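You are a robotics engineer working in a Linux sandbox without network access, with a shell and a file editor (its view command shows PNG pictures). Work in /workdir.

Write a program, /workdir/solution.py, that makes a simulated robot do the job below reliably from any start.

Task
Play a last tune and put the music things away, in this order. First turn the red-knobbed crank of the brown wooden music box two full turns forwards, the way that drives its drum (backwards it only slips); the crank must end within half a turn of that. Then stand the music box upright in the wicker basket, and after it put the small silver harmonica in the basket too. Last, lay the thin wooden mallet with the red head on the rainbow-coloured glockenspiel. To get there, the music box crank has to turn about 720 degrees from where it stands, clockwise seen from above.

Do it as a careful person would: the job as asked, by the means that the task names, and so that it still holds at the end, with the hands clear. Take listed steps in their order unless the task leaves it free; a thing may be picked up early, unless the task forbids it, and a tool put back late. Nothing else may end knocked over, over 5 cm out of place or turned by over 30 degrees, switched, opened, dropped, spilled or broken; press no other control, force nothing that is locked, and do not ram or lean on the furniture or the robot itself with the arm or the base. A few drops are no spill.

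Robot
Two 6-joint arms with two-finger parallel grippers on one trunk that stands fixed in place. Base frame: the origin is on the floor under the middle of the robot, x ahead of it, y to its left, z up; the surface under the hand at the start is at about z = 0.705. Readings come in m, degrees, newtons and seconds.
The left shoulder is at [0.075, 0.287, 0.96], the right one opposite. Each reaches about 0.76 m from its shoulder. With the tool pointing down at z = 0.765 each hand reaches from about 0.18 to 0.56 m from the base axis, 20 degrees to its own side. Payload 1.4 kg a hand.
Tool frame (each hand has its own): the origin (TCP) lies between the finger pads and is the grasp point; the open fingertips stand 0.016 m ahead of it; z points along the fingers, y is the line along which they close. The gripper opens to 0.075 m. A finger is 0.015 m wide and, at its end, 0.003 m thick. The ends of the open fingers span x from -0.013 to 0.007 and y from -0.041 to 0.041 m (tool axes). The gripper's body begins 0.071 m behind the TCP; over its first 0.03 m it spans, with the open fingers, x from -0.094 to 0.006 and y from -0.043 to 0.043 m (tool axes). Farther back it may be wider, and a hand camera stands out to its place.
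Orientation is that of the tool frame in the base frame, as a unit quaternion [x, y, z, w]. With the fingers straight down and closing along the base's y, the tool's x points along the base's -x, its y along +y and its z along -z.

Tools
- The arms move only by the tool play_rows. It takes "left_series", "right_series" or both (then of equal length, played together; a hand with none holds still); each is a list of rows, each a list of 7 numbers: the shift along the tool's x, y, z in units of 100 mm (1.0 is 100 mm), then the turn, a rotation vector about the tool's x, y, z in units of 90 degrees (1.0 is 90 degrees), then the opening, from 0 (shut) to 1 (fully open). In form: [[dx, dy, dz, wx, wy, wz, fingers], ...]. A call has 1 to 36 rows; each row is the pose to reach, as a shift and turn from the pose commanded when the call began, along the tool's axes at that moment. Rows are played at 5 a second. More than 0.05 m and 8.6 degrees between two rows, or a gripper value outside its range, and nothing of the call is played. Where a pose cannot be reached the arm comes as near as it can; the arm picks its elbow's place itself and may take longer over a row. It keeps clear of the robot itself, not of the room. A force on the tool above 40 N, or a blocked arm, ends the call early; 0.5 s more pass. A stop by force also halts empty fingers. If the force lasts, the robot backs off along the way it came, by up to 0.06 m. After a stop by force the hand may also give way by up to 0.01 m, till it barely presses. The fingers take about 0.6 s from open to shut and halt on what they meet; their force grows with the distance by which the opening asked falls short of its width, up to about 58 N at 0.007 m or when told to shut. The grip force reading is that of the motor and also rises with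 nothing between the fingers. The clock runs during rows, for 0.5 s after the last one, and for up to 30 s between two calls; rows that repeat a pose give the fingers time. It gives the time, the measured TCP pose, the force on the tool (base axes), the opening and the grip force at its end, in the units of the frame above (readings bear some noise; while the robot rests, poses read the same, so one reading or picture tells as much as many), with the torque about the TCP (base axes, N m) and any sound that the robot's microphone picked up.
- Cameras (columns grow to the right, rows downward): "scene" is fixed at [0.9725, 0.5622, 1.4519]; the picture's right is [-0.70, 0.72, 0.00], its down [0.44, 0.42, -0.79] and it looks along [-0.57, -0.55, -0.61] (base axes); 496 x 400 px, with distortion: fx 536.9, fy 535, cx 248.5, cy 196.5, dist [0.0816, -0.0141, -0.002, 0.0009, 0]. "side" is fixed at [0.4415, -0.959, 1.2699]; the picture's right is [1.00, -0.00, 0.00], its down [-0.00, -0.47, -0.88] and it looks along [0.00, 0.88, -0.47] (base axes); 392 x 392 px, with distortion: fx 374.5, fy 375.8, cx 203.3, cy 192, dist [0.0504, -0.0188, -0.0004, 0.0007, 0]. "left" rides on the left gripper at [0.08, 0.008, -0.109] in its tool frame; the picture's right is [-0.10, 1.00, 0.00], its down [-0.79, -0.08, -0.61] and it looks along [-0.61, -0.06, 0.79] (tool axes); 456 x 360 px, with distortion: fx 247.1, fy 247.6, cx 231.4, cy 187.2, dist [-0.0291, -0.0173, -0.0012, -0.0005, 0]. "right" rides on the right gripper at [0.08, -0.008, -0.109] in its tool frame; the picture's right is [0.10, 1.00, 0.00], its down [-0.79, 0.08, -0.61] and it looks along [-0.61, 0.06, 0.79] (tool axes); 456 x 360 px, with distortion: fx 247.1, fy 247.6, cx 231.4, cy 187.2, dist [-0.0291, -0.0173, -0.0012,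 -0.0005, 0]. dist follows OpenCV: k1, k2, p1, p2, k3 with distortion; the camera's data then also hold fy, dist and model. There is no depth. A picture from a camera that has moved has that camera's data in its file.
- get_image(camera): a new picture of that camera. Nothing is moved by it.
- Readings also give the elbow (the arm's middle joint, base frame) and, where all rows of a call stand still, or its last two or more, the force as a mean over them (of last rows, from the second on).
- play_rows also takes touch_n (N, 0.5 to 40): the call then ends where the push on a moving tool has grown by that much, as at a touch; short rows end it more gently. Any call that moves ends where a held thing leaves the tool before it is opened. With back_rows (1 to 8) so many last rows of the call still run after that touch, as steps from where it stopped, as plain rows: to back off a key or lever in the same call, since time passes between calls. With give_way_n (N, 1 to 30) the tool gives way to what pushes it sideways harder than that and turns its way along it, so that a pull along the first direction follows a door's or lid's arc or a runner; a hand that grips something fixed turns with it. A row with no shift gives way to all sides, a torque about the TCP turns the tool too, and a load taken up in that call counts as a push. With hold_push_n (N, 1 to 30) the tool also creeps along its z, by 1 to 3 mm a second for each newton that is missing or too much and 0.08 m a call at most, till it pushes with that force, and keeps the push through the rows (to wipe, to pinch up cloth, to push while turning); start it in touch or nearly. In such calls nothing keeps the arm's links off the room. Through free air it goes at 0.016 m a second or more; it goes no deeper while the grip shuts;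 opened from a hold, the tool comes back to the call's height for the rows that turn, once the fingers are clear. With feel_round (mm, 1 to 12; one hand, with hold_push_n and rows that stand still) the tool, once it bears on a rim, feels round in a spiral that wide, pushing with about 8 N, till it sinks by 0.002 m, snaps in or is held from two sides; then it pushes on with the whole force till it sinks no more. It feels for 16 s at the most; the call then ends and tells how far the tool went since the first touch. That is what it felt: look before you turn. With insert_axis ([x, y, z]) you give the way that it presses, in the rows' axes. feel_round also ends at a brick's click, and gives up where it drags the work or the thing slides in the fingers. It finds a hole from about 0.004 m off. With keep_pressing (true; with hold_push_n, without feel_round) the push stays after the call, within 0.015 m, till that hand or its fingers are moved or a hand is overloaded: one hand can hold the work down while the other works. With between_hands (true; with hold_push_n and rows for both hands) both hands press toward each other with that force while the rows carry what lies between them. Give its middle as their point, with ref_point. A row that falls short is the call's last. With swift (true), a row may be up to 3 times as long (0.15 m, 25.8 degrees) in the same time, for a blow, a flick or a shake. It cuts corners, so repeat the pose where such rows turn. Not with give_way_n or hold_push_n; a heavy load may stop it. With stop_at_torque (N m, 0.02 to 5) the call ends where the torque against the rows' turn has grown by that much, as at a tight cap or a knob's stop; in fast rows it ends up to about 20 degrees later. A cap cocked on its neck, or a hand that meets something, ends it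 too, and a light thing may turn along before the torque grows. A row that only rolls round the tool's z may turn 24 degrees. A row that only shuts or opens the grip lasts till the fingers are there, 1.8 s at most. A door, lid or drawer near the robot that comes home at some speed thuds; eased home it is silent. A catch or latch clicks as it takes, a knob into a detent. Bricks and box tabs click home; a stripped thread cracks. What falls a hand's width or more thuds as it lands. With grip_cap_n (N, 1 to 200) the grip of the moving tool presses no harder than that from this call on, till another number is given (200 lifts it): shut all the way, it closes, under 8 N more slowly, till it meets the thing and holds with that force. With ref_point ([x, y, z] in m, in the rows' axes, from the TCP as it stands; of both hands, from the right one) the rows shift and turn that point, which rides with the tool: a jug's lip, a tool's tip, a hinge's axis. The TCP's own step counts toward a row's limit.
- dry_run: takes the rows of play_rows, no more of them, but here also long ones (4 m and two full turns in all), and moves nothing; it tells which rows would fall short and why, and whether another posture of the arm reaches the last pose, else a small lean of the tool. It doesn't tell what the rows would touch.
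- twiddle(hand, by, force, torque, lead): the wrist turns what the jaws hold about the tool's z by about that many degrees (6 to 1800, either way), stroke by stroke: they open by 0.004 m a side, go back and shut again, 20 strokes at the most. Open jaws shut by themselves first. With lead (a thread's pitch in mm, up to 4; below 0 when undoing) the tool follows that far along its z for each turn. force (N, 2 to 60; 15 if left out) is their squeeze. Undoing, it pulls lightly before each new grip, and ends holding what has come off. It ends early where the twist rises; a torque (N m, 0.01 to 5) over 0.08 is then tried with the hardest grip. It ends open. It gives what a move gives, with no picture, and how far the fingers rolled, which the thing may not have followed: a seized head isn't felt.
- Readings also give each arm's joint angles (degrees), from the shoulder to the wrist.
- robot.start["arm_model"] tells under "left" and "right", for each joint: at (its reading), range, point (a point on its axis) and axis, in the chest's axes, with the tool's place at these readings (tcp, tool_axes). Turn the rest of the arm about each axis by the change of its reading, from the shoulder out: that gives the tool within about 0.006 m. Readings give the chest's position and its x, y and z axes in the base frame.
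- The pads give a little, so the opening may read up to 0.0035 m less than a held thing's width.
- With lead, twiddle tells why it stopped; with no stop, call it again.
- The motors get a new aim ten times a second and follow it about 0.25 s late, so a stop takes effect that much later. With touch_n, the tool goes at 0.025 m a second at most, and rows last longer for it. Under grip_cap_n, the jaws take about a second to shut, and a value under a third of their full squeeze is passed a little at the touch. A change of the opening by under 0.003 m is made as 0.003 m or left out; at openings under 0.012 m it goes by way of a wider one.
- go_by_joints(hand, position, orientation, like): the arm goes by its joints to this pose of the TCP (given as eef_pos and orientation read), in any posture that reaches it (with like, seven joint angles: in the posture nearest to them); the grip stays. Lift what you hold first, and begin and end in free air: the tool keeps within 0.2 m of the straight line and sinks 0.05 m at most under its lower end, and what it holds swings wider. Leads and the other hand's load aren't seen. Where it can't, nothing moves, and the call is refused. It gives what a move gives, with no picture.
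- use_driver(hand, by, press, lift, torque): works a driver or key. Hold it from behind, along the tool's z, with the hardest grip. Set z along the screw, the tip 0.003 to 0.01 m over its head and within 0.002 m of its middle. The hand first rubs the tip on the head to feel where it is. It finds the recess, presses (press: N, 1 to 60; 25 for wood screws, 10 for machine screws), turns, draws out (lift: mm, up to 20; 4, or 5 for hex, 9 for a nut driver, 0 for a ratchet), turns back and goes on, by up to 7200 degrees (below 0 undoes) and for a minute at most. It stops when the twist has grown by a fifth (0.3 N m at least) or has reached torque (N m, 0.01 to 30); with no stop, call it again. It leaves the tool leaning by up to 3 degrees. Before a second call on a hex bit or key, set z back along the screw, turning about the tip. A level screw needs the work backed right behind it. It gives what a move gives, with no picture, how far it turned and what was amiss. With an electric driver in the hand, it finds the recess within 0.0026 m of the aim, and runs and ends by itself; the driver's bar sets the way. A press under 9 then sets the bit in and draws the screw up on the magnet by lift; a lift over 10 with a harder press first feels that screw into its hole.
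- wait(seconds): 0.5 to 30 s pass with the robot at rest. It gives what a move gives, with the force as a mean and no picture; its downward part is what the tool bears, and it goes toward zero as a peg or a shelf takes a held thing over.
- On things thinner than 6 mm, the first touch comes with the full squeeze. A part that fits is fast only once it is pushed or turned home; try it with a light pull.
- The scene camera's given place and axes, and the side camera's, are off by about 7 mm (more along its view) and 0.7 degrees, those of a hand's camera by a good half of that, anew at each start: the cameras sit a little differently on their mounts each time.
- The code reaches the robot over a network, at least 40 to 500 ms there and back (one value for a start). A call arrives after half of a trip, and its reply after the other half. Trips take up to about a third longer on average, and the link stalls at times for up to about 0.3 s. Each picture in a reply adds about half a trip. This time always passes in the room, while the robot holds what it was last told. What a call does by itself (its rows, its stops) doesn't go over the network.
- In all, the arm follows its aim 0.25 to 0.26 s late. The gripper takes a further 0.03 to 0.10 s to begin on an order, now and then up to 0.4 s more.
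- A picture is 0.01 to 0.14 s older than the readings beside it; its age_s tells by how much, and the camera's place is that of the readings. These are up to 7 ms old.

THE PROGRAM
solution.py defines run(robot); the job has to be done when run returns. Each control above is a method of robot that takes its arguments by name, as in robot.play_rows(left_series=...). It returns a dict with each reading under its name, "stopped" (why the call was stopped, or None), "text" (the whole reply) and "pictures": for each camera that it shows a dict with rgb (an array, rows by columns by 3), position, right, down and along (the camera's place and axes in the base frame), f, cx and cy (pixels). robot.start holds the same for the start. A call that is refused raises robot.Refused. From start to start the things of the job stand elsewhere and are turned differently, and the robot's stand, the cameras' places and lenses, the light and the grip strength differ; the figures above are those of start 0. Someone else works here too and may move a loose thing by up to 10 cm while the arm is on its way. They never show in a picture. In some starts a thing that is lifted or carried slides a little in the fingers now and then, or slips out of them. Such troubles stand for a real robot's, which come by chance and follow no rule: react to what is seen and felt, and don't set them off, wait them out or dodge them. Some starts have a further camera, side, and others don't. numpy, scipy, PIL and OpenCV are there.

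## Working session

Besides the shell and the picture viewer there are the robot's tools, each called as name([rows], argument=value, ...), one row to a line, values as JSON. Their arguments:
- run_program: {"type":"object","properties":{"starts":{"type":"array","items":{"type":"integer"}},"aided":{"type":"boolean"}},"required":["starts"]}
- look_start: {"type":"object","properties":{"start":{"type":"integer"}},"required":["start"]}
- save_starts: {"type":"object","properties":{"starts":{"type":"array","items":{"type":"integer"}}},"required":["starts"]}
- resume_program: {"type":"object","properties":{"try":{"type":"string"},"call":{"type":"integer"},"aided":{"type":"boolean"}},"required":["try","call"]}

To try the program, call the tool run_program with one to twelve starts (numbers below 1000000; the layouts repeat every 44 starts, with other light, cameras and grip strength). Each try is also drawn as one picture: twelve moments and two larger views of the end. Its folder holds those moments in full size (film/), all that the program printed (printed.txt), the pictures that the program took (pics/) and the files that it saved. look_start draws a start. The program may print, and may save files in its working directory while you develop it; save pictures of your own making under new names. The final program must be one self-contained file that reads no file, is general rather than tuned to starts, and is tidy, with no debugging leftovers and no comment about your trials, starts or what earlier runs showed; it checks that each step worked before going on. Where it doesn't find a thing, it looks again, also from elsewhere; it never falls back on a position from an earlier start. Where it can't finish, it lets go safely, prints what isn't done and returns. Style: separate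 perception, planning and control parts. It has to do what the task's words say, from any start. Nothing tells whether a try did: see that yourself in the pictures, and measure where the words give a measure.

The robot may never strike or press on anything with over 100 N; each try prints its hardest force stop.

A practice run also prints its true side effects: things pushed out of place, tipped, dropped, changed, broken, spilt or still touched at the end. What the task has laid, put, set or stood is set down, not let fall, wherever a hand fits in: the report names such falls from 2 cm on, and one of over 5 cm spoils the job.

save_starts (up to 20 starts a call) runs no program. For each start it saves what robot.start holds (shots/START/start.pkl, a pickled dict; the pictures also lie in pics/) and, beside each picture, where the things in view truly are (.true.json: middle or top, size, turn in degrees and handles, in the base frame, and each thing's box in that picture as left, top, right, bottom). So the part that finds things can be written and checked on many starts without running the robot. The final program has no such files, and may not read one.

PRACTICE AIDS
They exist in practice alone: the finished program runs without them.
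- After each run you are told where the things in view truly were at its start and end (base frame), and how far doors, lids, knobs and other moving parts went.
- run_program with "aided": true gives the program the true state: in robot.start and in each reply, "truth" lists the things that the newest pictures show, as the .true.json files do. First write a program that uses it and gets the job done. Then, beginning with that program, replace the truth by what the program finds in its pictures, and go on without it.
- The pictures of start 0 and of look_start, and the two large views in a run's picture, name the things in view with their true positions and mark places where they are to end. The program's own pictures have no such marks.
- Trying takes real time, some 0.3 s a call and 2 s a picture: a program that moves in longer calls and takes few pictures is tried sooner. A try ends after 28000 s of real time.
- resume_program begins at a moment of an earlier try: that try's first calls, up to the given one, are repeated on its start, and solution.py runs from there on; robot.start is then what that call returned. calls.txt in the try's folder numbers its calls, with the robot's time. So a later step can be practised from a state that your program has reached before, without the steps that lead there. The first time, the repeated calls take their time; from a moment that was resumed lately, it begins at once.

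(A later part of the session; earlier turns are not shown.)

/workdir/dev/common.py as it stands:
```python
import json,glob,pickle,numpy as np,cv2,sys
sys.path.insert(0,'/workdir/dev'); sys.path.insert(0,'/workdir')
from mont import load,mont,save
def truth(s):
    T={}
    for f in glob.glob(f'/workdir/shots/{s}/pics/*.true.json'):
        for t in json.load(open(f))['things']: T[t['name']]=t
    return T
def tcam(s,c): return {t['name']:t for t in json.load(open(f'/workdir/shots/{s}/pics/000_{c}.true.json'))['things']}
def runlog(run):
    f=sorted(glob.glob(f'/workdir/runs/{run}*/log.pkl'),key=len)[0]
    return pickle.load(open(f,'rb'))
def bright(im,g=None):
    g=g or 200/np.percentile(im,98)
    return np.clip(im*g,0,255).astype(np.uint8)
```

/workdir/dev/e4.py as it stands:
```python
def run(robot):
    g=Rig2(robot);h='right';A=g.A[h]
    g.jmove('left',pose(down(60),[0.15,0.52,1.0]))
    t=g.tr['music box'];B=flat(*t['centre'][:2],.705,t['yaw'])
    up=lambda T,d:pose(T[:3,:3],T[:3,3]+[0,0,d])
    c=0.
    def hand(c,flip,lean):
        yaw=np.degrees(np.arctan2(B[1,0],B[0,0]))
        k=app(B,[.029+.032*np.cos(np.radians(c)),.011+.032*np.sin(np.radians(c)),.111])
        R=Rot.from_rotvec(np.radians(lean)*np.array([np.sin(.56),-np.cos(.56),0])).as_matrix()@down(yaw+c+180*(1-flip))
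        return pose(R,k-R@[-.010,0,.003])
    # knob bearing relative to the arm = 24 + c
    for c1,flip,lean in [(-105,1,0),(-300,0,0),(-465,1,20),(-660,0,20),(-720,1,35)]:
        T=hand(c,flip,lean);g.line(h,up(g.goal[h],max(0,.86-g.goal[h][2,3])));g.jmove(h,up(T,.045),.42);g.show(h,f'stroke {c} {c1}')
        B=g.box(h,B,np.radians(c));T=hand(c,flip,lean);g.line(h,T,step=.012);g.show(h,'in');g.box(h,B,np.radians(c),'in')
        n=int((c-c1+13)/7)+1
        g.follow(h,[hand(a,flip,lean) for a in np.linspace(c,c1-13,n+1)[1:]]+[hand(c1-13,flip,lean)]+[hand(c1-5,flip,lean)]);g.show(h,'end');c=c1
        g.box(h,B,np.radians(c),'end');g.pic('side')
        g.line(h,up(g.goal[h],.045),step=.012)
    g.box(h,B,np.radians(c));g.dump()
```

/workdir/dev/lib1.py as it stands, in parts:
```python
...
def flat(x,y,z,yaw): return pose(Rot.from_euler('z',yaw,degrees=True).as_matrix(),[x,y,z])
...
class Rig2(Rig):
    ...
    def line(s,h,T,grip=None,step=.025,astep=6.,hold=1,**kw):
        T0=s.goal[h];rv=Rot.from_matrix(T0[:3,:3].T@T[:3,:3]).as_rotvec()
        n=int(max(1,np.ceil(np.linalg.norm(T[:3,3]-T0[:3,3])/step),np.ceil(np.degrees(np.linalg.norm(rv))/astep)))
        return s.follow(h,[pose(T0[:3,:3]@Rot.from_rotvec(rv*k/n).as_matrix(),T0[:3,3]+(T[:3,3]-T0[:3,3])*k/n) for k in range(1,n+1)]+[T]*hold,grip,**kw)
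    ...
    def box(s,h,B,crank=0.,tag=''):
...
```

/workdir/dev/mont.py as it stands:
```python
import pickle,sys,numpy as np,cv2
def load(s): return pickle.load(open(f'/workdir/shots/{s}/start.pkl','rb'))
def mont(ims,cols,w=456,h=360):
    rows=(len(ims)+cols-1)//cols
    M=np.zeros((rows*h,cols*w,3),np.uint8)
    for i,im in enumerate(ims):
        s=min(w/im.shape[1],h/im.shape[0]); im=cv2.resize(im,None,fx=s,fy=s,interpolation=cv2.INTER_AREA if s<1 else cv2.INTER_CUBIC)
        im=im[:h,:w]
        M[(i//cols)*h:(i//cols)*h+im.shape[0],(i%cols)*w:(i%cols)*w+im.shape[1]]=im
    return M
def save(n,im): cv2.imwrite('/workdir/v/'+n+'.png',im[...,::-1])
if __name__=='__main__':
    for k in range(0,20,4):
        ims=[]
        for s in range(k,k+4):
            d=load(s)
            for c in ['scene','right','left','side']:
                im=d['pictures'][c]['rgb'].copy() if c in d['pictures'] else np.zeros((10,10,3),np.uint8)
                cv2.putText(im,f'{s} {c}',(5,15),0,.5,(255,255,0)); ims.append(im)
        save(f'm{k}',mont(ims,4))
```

```bash
cd /workdir; cat $(ls -d runs/* | tail -1)/out.txt; cd dev; python3 - <<'E'
from common import *
L=runlog('007')
save('a',mont([bright(d['pic']['rgb'])[40:300,80:380] for d in L if d['tag'] in('pic in','pic end')],5,330,286))
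E
```

```text
stroke 0.0 -105 t 15.5 err [-0.7  0.2  0.1] [-0.4  0.   0.1] F [0.3, -1.3, 1.1] w 0.031 0.0 None []
  fit  0.77 true [0.341, -0.149, 0.744] 56.0 0 crank -0.0 drum 0.0
in t 17.5 err [-0.5  1.  -0.4] [0.3 0.4 0.3] F [0.3, -0.4, 0.9] w 0.031 0.0 None []
  fit in 0.19 true [0.4, -0.07, 0.744] 57.0 0 crank -0.6 drum 0.0Traceback (most recent call last):
  File "<stdin>", line 2, in <module>
  File "/workdir/dev/common.py", line 11, in runlog
    f=sorted(glob.glob(f'/workdir/runs/{run}*/log.pkl'),key=len)[0]
      ~~~~~~~~~~~~~~~~~~~~~~~~~~~~~~~~~~~~~~~~~~~~~~~~~~~~~~~~~~^^^
IndexError: list index out of range
```

View /workdir/v/a.png

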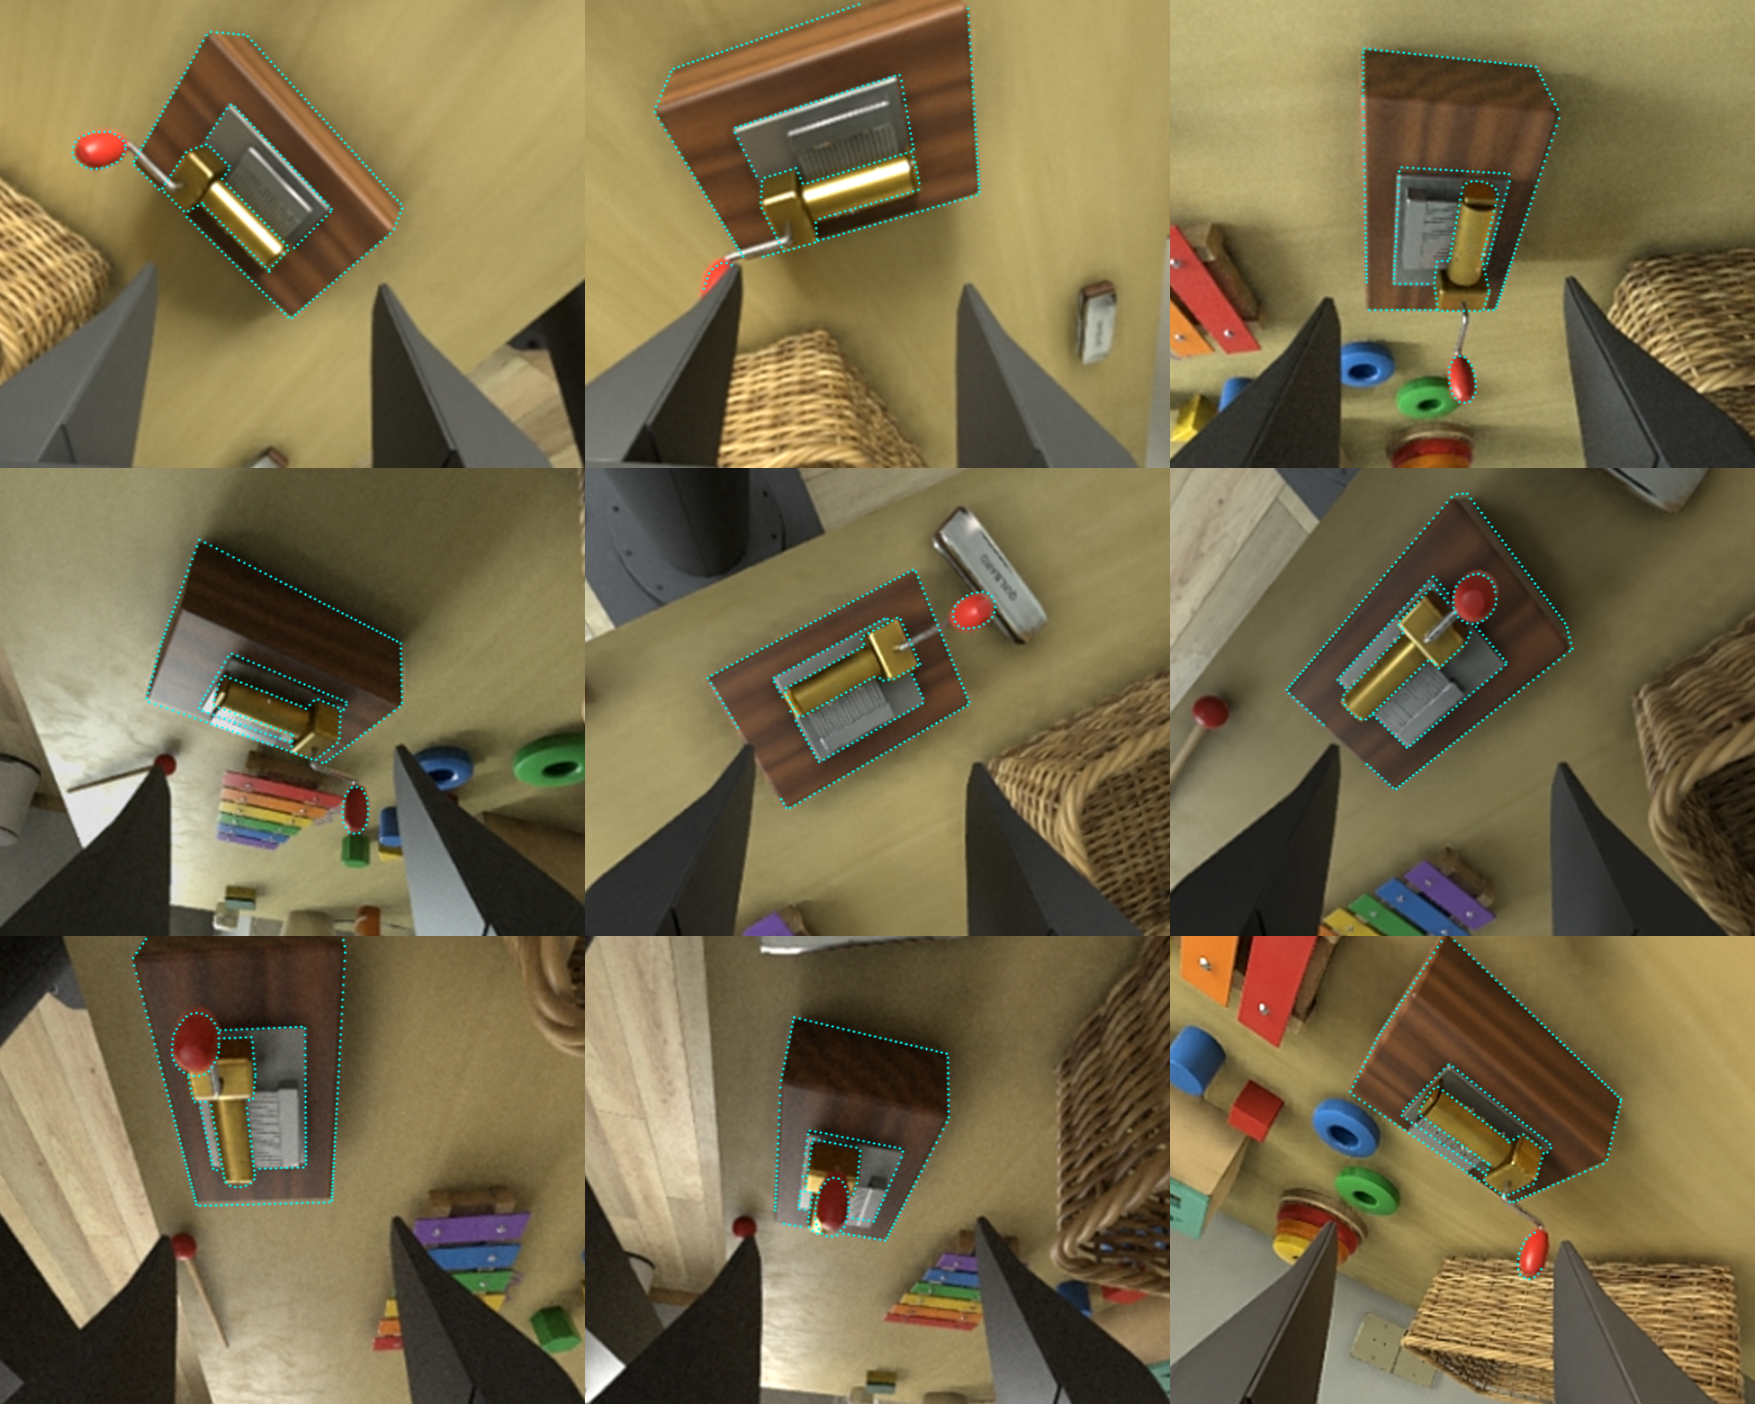

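```bash
cd /workdir; rm v/a.png
python3 - <<'E'
s=open('dev/e4.py').read()
s=s.replace("n=int((c-c1+13)/7)+1","""if np.linalg.norm(np.array(g.tr['music box']['centre'][:2])-B[:2,3])>.03:
            t=g.tr['music box'];B=flat(*t['centre'][:2],.705,t['yaw']);g.line(h,up(g.goal[h],.045));g.line(h,up(hand(c,flip,lean),.045));B=g.box(h,B,np.radians(c));g.line(h,hand(c,flip,lean),step=.012);g.box(h,B,np.radians(c),'in2')
        n=int((c-c1+13)/7)+1""").replace("c1-5,","c1-7,")
open('dev/e4.py','w').write(s)
E
cat dev/lib1.py dev/e4.py > solution.py
```

```text
(no output)
```

run_program(starts=[0], aided=true)

```text
start 0: the program ran to its end; ended at 111 s after 52 calls; force stops 0; side effects: none; picture: runs/008_start0/film.png
truly, at the start (base frame, m): music box crank middle [0.365, -0.095, 0.812], turned to -0.0 degrees (shut 0.0, open 360.0); music box middle [0.341, -0.149, 0.744], turned 56.0 degrees; basket top [0.569, 0.172, 0.713], turned 49.0 degrees; harmonica middle [0.26, 0.149, 0.715], turned -14.0 degrees; wicker basket middle [0.569, 0.172, 0.77], turned 49.0 degrees; glockenspiel mallet middle [0.318, -0.415, 0.713], turned 100.0 degrees; toy glockenspiel middle [0.46, -0.384, 0.718], turned -90.0 degrees; music box drum middle [0.328, -0.149, 0.769], turned to 0.0 degrees (shut 0.0, open 360.0); blue stacking ring middle [0.585, -0.214, 0.714], turned -90.0 degrees; blue cylinder block middle [0.608, -0.337, 0.724], turned -73.0 degrees; red cube block middle [0.63, -0.284, 0.721], turned -90.0 degrees
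truly, at the end (base frame, m): music box crank middle [0.359, -0.092, 0.812], turned to 709.1 degrees (shut 0.0, open 360.0); music box middle [0.34, -0.149, 0.744], turned 56.0 degrees; basket top [0.569, 0.172, 0.713], turned 49.0 degrees; harmonica middle [0.26, 0.149, 0.715], turned -14.0 degrees; wicker basket middle [0.569, 0.172, 0.77], turned 49.0 degrees; glockenspiel mallet middle [0.318, -0.415, 0.713], turned 100.0 degrees; toy glockenspiel middle [0.46, -0.384, 0.718], turned -90.0 degrees; music box drum middle [0.327, -0.149, 0.769], turned to 39.4 degrees (shut 0.0, open 360.0); blue stacking ring middle [0.585, -0.214, 0.714], turned -90.0 degrees; left birch drawer middle [0.381, 0.094, 0.591], slid to 0.0 (shut 0.0, open 0.304); green stacking ring middle [0.665, -0.159, 0.714], turned -90.0 degrees; red cube block middle [0.63, -0.284, 0.721], turned -90.0 degrees; middle birch drawer middle [0.381, -0.328, 0.591], slid to 0.0 (shut 0.0, open 0.304); blue cylinder block middle [0.608, -0.337, 0.724], turned -73.0 degrees; yellow triangle block middle [0.635, -0.387, 0.724], turned -56.0 degrees; green hexagon block middle [0.608, -0.443, 0.724], turned -39.0 degrees
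truly, parts that move: music box crank turns from 0 (shut) to 360 (open) degrees: -0 at the start, -0 to 709.1 on the way, 709.1 at the end; music box drum turns from 0 (shut) to 360 (open) degrees: 0 at the start, 0 to 39.4 on the way, 39.4 at the end; left birch drawer slides from 0 (shut) to 304 (open) mm: 0 at the start, 0 to 0 on the way, 0 at the end; middle birch drawer slides from 0 (shut) to 304 (open) mm: 0 at the start, 0 to 0 on the way, 0 at the end
```

```bash
cd /workdir; cat $(ls -d runs/* | tail -1)/out.txt; cd dev; python3 - <<'E'
from common import *
L=runlog('008')
save('a',mont([bright(d['pic']['rgb'])[40:300,80:380] for d in L if d['tag'] in('pic in','pic end')],5,330,286))
E
```

```text
stroke 0.0 -105 t 15.6 err [ 0.  -0.6 -0.1] [-0.   0.   0.3] F [1.3, -0.9, 1.5] w 0.031 0.0 None []
  fit  0.81 true [0.341, -0.149, 0.744] 56.0 0 crank -0.0 drum 0.0
in t 17.5 err [ 0.3 -1.1 -0.2] [-0.1  0.1 -0.2] F [-0.1, -1.0, 0.9] w 0.031 0.0 None []
  fit in 0.85 true [0.341, -0.149, 0.744] 56.0 0 crank -0.0 drum 0.0
end t 22.1 err [-0.7 -1.5 -1.3] [-0.4  0.2  0.3] F [-4.1, -1.7, 1.8] w 0.031 0.0 None []
  fit end 0.57 true [0.341, -0.149, 0.744] 56.0 0 crank 86.5 drum 4.8
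stroke -105 -300 t 34.3 err [ 0.4  2.1 -0.1] [0.3 0.2 0.1] F [3.4, 2.1, -0.3] w 0.031 0.1 None []
  fit  0.73 true [0.341, -0.149, 0.744] 56.0 0 crank 86.5 drum 4.8
in t 36.4 err [-0.3  0.6 -1. ] [-0.2  0.2 -0.2] F [-0.8, -2.3, 1.3] w 0.031 0.0 None []
  fit in 0.67 true [0.341, -0.149, 0.744] 56.0 0 crank 86.5 drum 4.8
end t 44.1 err [-0.8 -1.  -3.5] [-0.2  0.4  0. ] F [1.2, 1.2, -1.6] w 0.031 0.3 None []
  fit end 0.47 true [0.341, -0.149, 0.744] 56.0 0 crank 298.3 drum 16.6
stroke -300 -465 t 58.4 err [0.4 0.1 1.2] [-0.1 -0.3  0.1] F [2.4, 1.7, 0.6] w 0.031 0.1 None []
  fit  0.78 true [0.341, -0.149, 0.744] 56.0 0 crank 298.3 drum 16.6
in t 60.2 err [-2.3 -1.  -2.5] [0.  0.5 0. ] F [0.5, 0.4, 1.5] w 0.031 0.1 None []
  fit in 0.8 true [0.341, -0.149, 0.744] 56.0 0 crank 298.3 drum 16.6
end t 66.5 err [-0.9  0.7 -0.9] [0.1 0.1 0.3] F [-3.8, -1.2, 0.7] w 0.031 0.0 None []
  fit end 0.6 true [0.34, -0.149, 0.744] 56.0 0 crank 447.7 drum 24.9
stroke -465 -660 t 79.2 err [ 0.5 -0.2  1. ] [-0.  -0.4  0.1] F [2.7, 0.8, 0.7] w 0.031 0.1 None []
  fit  0.7 true [0.34, -0.149, 0.744] 56.0 0 crank 447.8 drum 24.9
in t 81.5 err [-0.9 -0.6 -1.6] [-0.1  0.4 -0.1] F [-0.5, 1.2, 1.5] w 0.031 0.0 None []
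  fit in 0.65 true [0.34, -0.149, 0.744] 56.0 0 crank 453.4 drum 25.2
end t 89.0 err [-2.7 -0.8 -3. ] [-0.   0.7  0.2] F [1.6, 0.8, 0.0] w 0.031 0.1 None []
  fit end 0.55 true [0.34, -0.149, 0.744] 56.0 0 crank 653.0 drum 36.3
stroke -660 -720 t 102.9 err [-0.7  0.2  0.9] [ 0.1 -0.2 -0.1] F [2.1, 1.2, -0.1] w 0.031 0.1 None []
  fit  0.67 true [0.34, -0.149, 0.744] 56.0 0 crank 654.0 drum 36.3
in t 105.0 err [2.1 2.1 0.8] [ 0.7 -0.7 -0.1] F [0.2, 0.6, 1.8] w 0.031 0.3 None []
  fit in 0.67 true [0.34, -0.149, 0.744] 56.0 0 crank 685.6 drum 38.8
end t 108.6 err [-0.5  0.4 -1.8] [-0.4  0.1 -0.3] F [1.0, -0.9, 1.5] w 0.031 0.0 None []
  fit end 0.71 true [0.34, -0.149, 0.744] 56.0 0 crank 706.7 drum 39.3
  fit  0.71 true [0.34, -0.149, 0.744] 56.0 0 crank 709.1 drum 39.4
```

View /workdir/v/a.png

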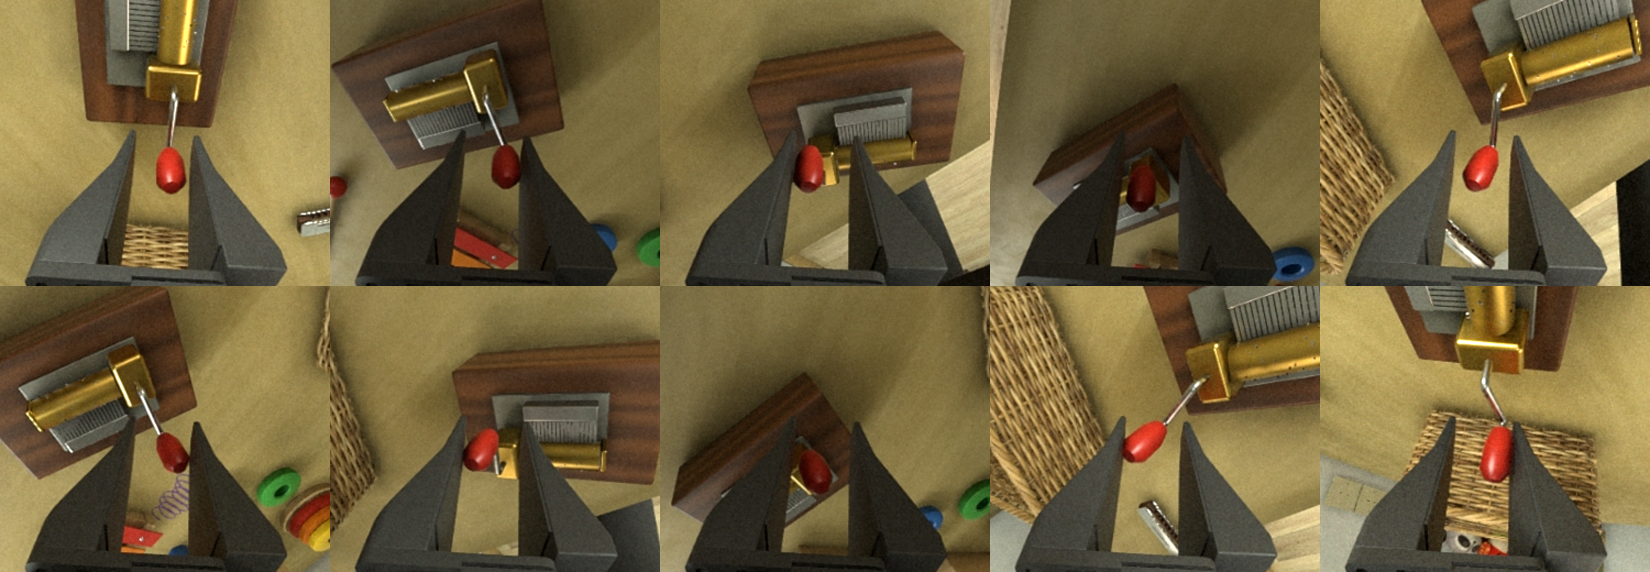

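```bash
cd /workdir; ls -la . dev runs; wc -l dev/*.py
```

```text
.:
total 52
drwxr-xr-x  8 agent agent  4096 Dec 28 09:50 .
drwxr-xr-x 22 root  root   4096 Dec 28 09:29 ..
drwxr-xr-x  2 agent agent  4096 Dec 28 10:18 dev
drwxr-xr-x  2 agent agent  4096 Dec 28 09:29 pics
drwxr-xr-x  9 agent agent  4096 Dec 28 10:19 runs
drwxr-xr-x 62 agent agent  4096 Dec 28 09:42 shots
-rw-r--r--  1 agent agent 15685 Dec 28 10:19 solution.py
drwxr-xr-x  3 agent agent  4096 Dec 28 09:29 start0
drwxr-xr-x  2 agent agent  4096 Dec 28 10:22 v

dev:
total 116452
drwxr-xr-x 2 agent agent     4096 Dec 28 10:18 .
drwxr-xr-x 8 agent agent     4096 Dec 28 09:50 ..
-rw-r--r-- 1 agent agent     3197 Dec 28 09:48 ba0.py
-rw-r--r-- 1 agent agent     2790 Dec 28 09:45 base0.py
-rw-r--r-- 1 agent agent      649 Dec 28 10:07 common.py
-rw-r--r-- 1 agent agent      925 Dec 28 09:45 e1.py
-rw-r--r-- 1 agent agent     1850 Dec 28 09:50 e2.py
-rw-r--r-- 1 agent agent     1500 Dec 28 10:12 e3.py
-rw-r--r-- 1 agent agent     1568 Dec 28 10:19 e4.py
-rw-r--r-- 1 agent agent 60075178 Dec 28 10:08 err0.pkl
-rw-r--r-- 1 agent agent      769 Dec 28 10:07 err0.py
-rw-r--r-- 1 agent agent 59075897 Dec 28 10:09 err1.pkl
-rw-r--r-- 1 agent agent     1663 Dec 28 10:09 err1.py
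-rw-r--r-- 1 agent agent     4821 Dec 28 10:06 fit0.py
-rw-r--r-- 1 agent agent      717 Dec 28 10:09 fr.py
-rw-r--r-- 1 agent agent     1275 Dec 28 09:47 geo.py
-rw-r--r-- 1 agent agent     2836 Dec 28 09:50 kin.py
-rw-r--r-- 1 agent agent    14117 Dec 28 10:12 lib1.py
-rw-r--r-- 1 agent agent      965 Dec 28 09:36 mont.py
-rw-r--r-- 1 agent agent     1308 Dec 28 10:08 ref0.py
-rw-r--r-- 1 agent agent     1216 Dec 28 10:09 tri.py

runs:
total 36
drwxr-xr-x 9 agent agent 4096 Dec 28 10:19 .
drwxr-xr-x 8 agent agent 4096 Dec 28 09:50 ..
drwxr-xr-x 4 agent agent 4096 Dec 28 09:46 004_start0
drwxr-xr-x 4 agent agent 4096 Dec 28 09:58 005_start1
drwxr-xr-x 4 agent agent 4096 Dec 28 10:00 005_start13
drwxr-xr-x 4 agent agent 4096 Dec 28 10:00 005_start5
drwxr-xr-x 4 agent agent 4096 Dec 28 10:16 006_start0
drwxr-xr-x 4 agent agent 4096 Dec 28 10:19 007_start0
drwxr-xr-x 4 agent agent 4096 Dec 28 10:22 008_start0
   40 dev/ba0.py
   48 dev/base0.py
   15 dev/common.py
   16 dev/e1.py
   31 dev/e2.py
   19 dev/e3.py
   22 dev/e4.py
   17 dev/err0.py
   23 dev/err1.py
   72 dev/fit0.py
    9 dev/fr.py
   26 dev/geo.py
   48 dev/kin.py
  227 dev/lib1.py
   20 dev/mont.py
   22 dev/ref0.py
   13 dev/tri.py
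  668 total
```

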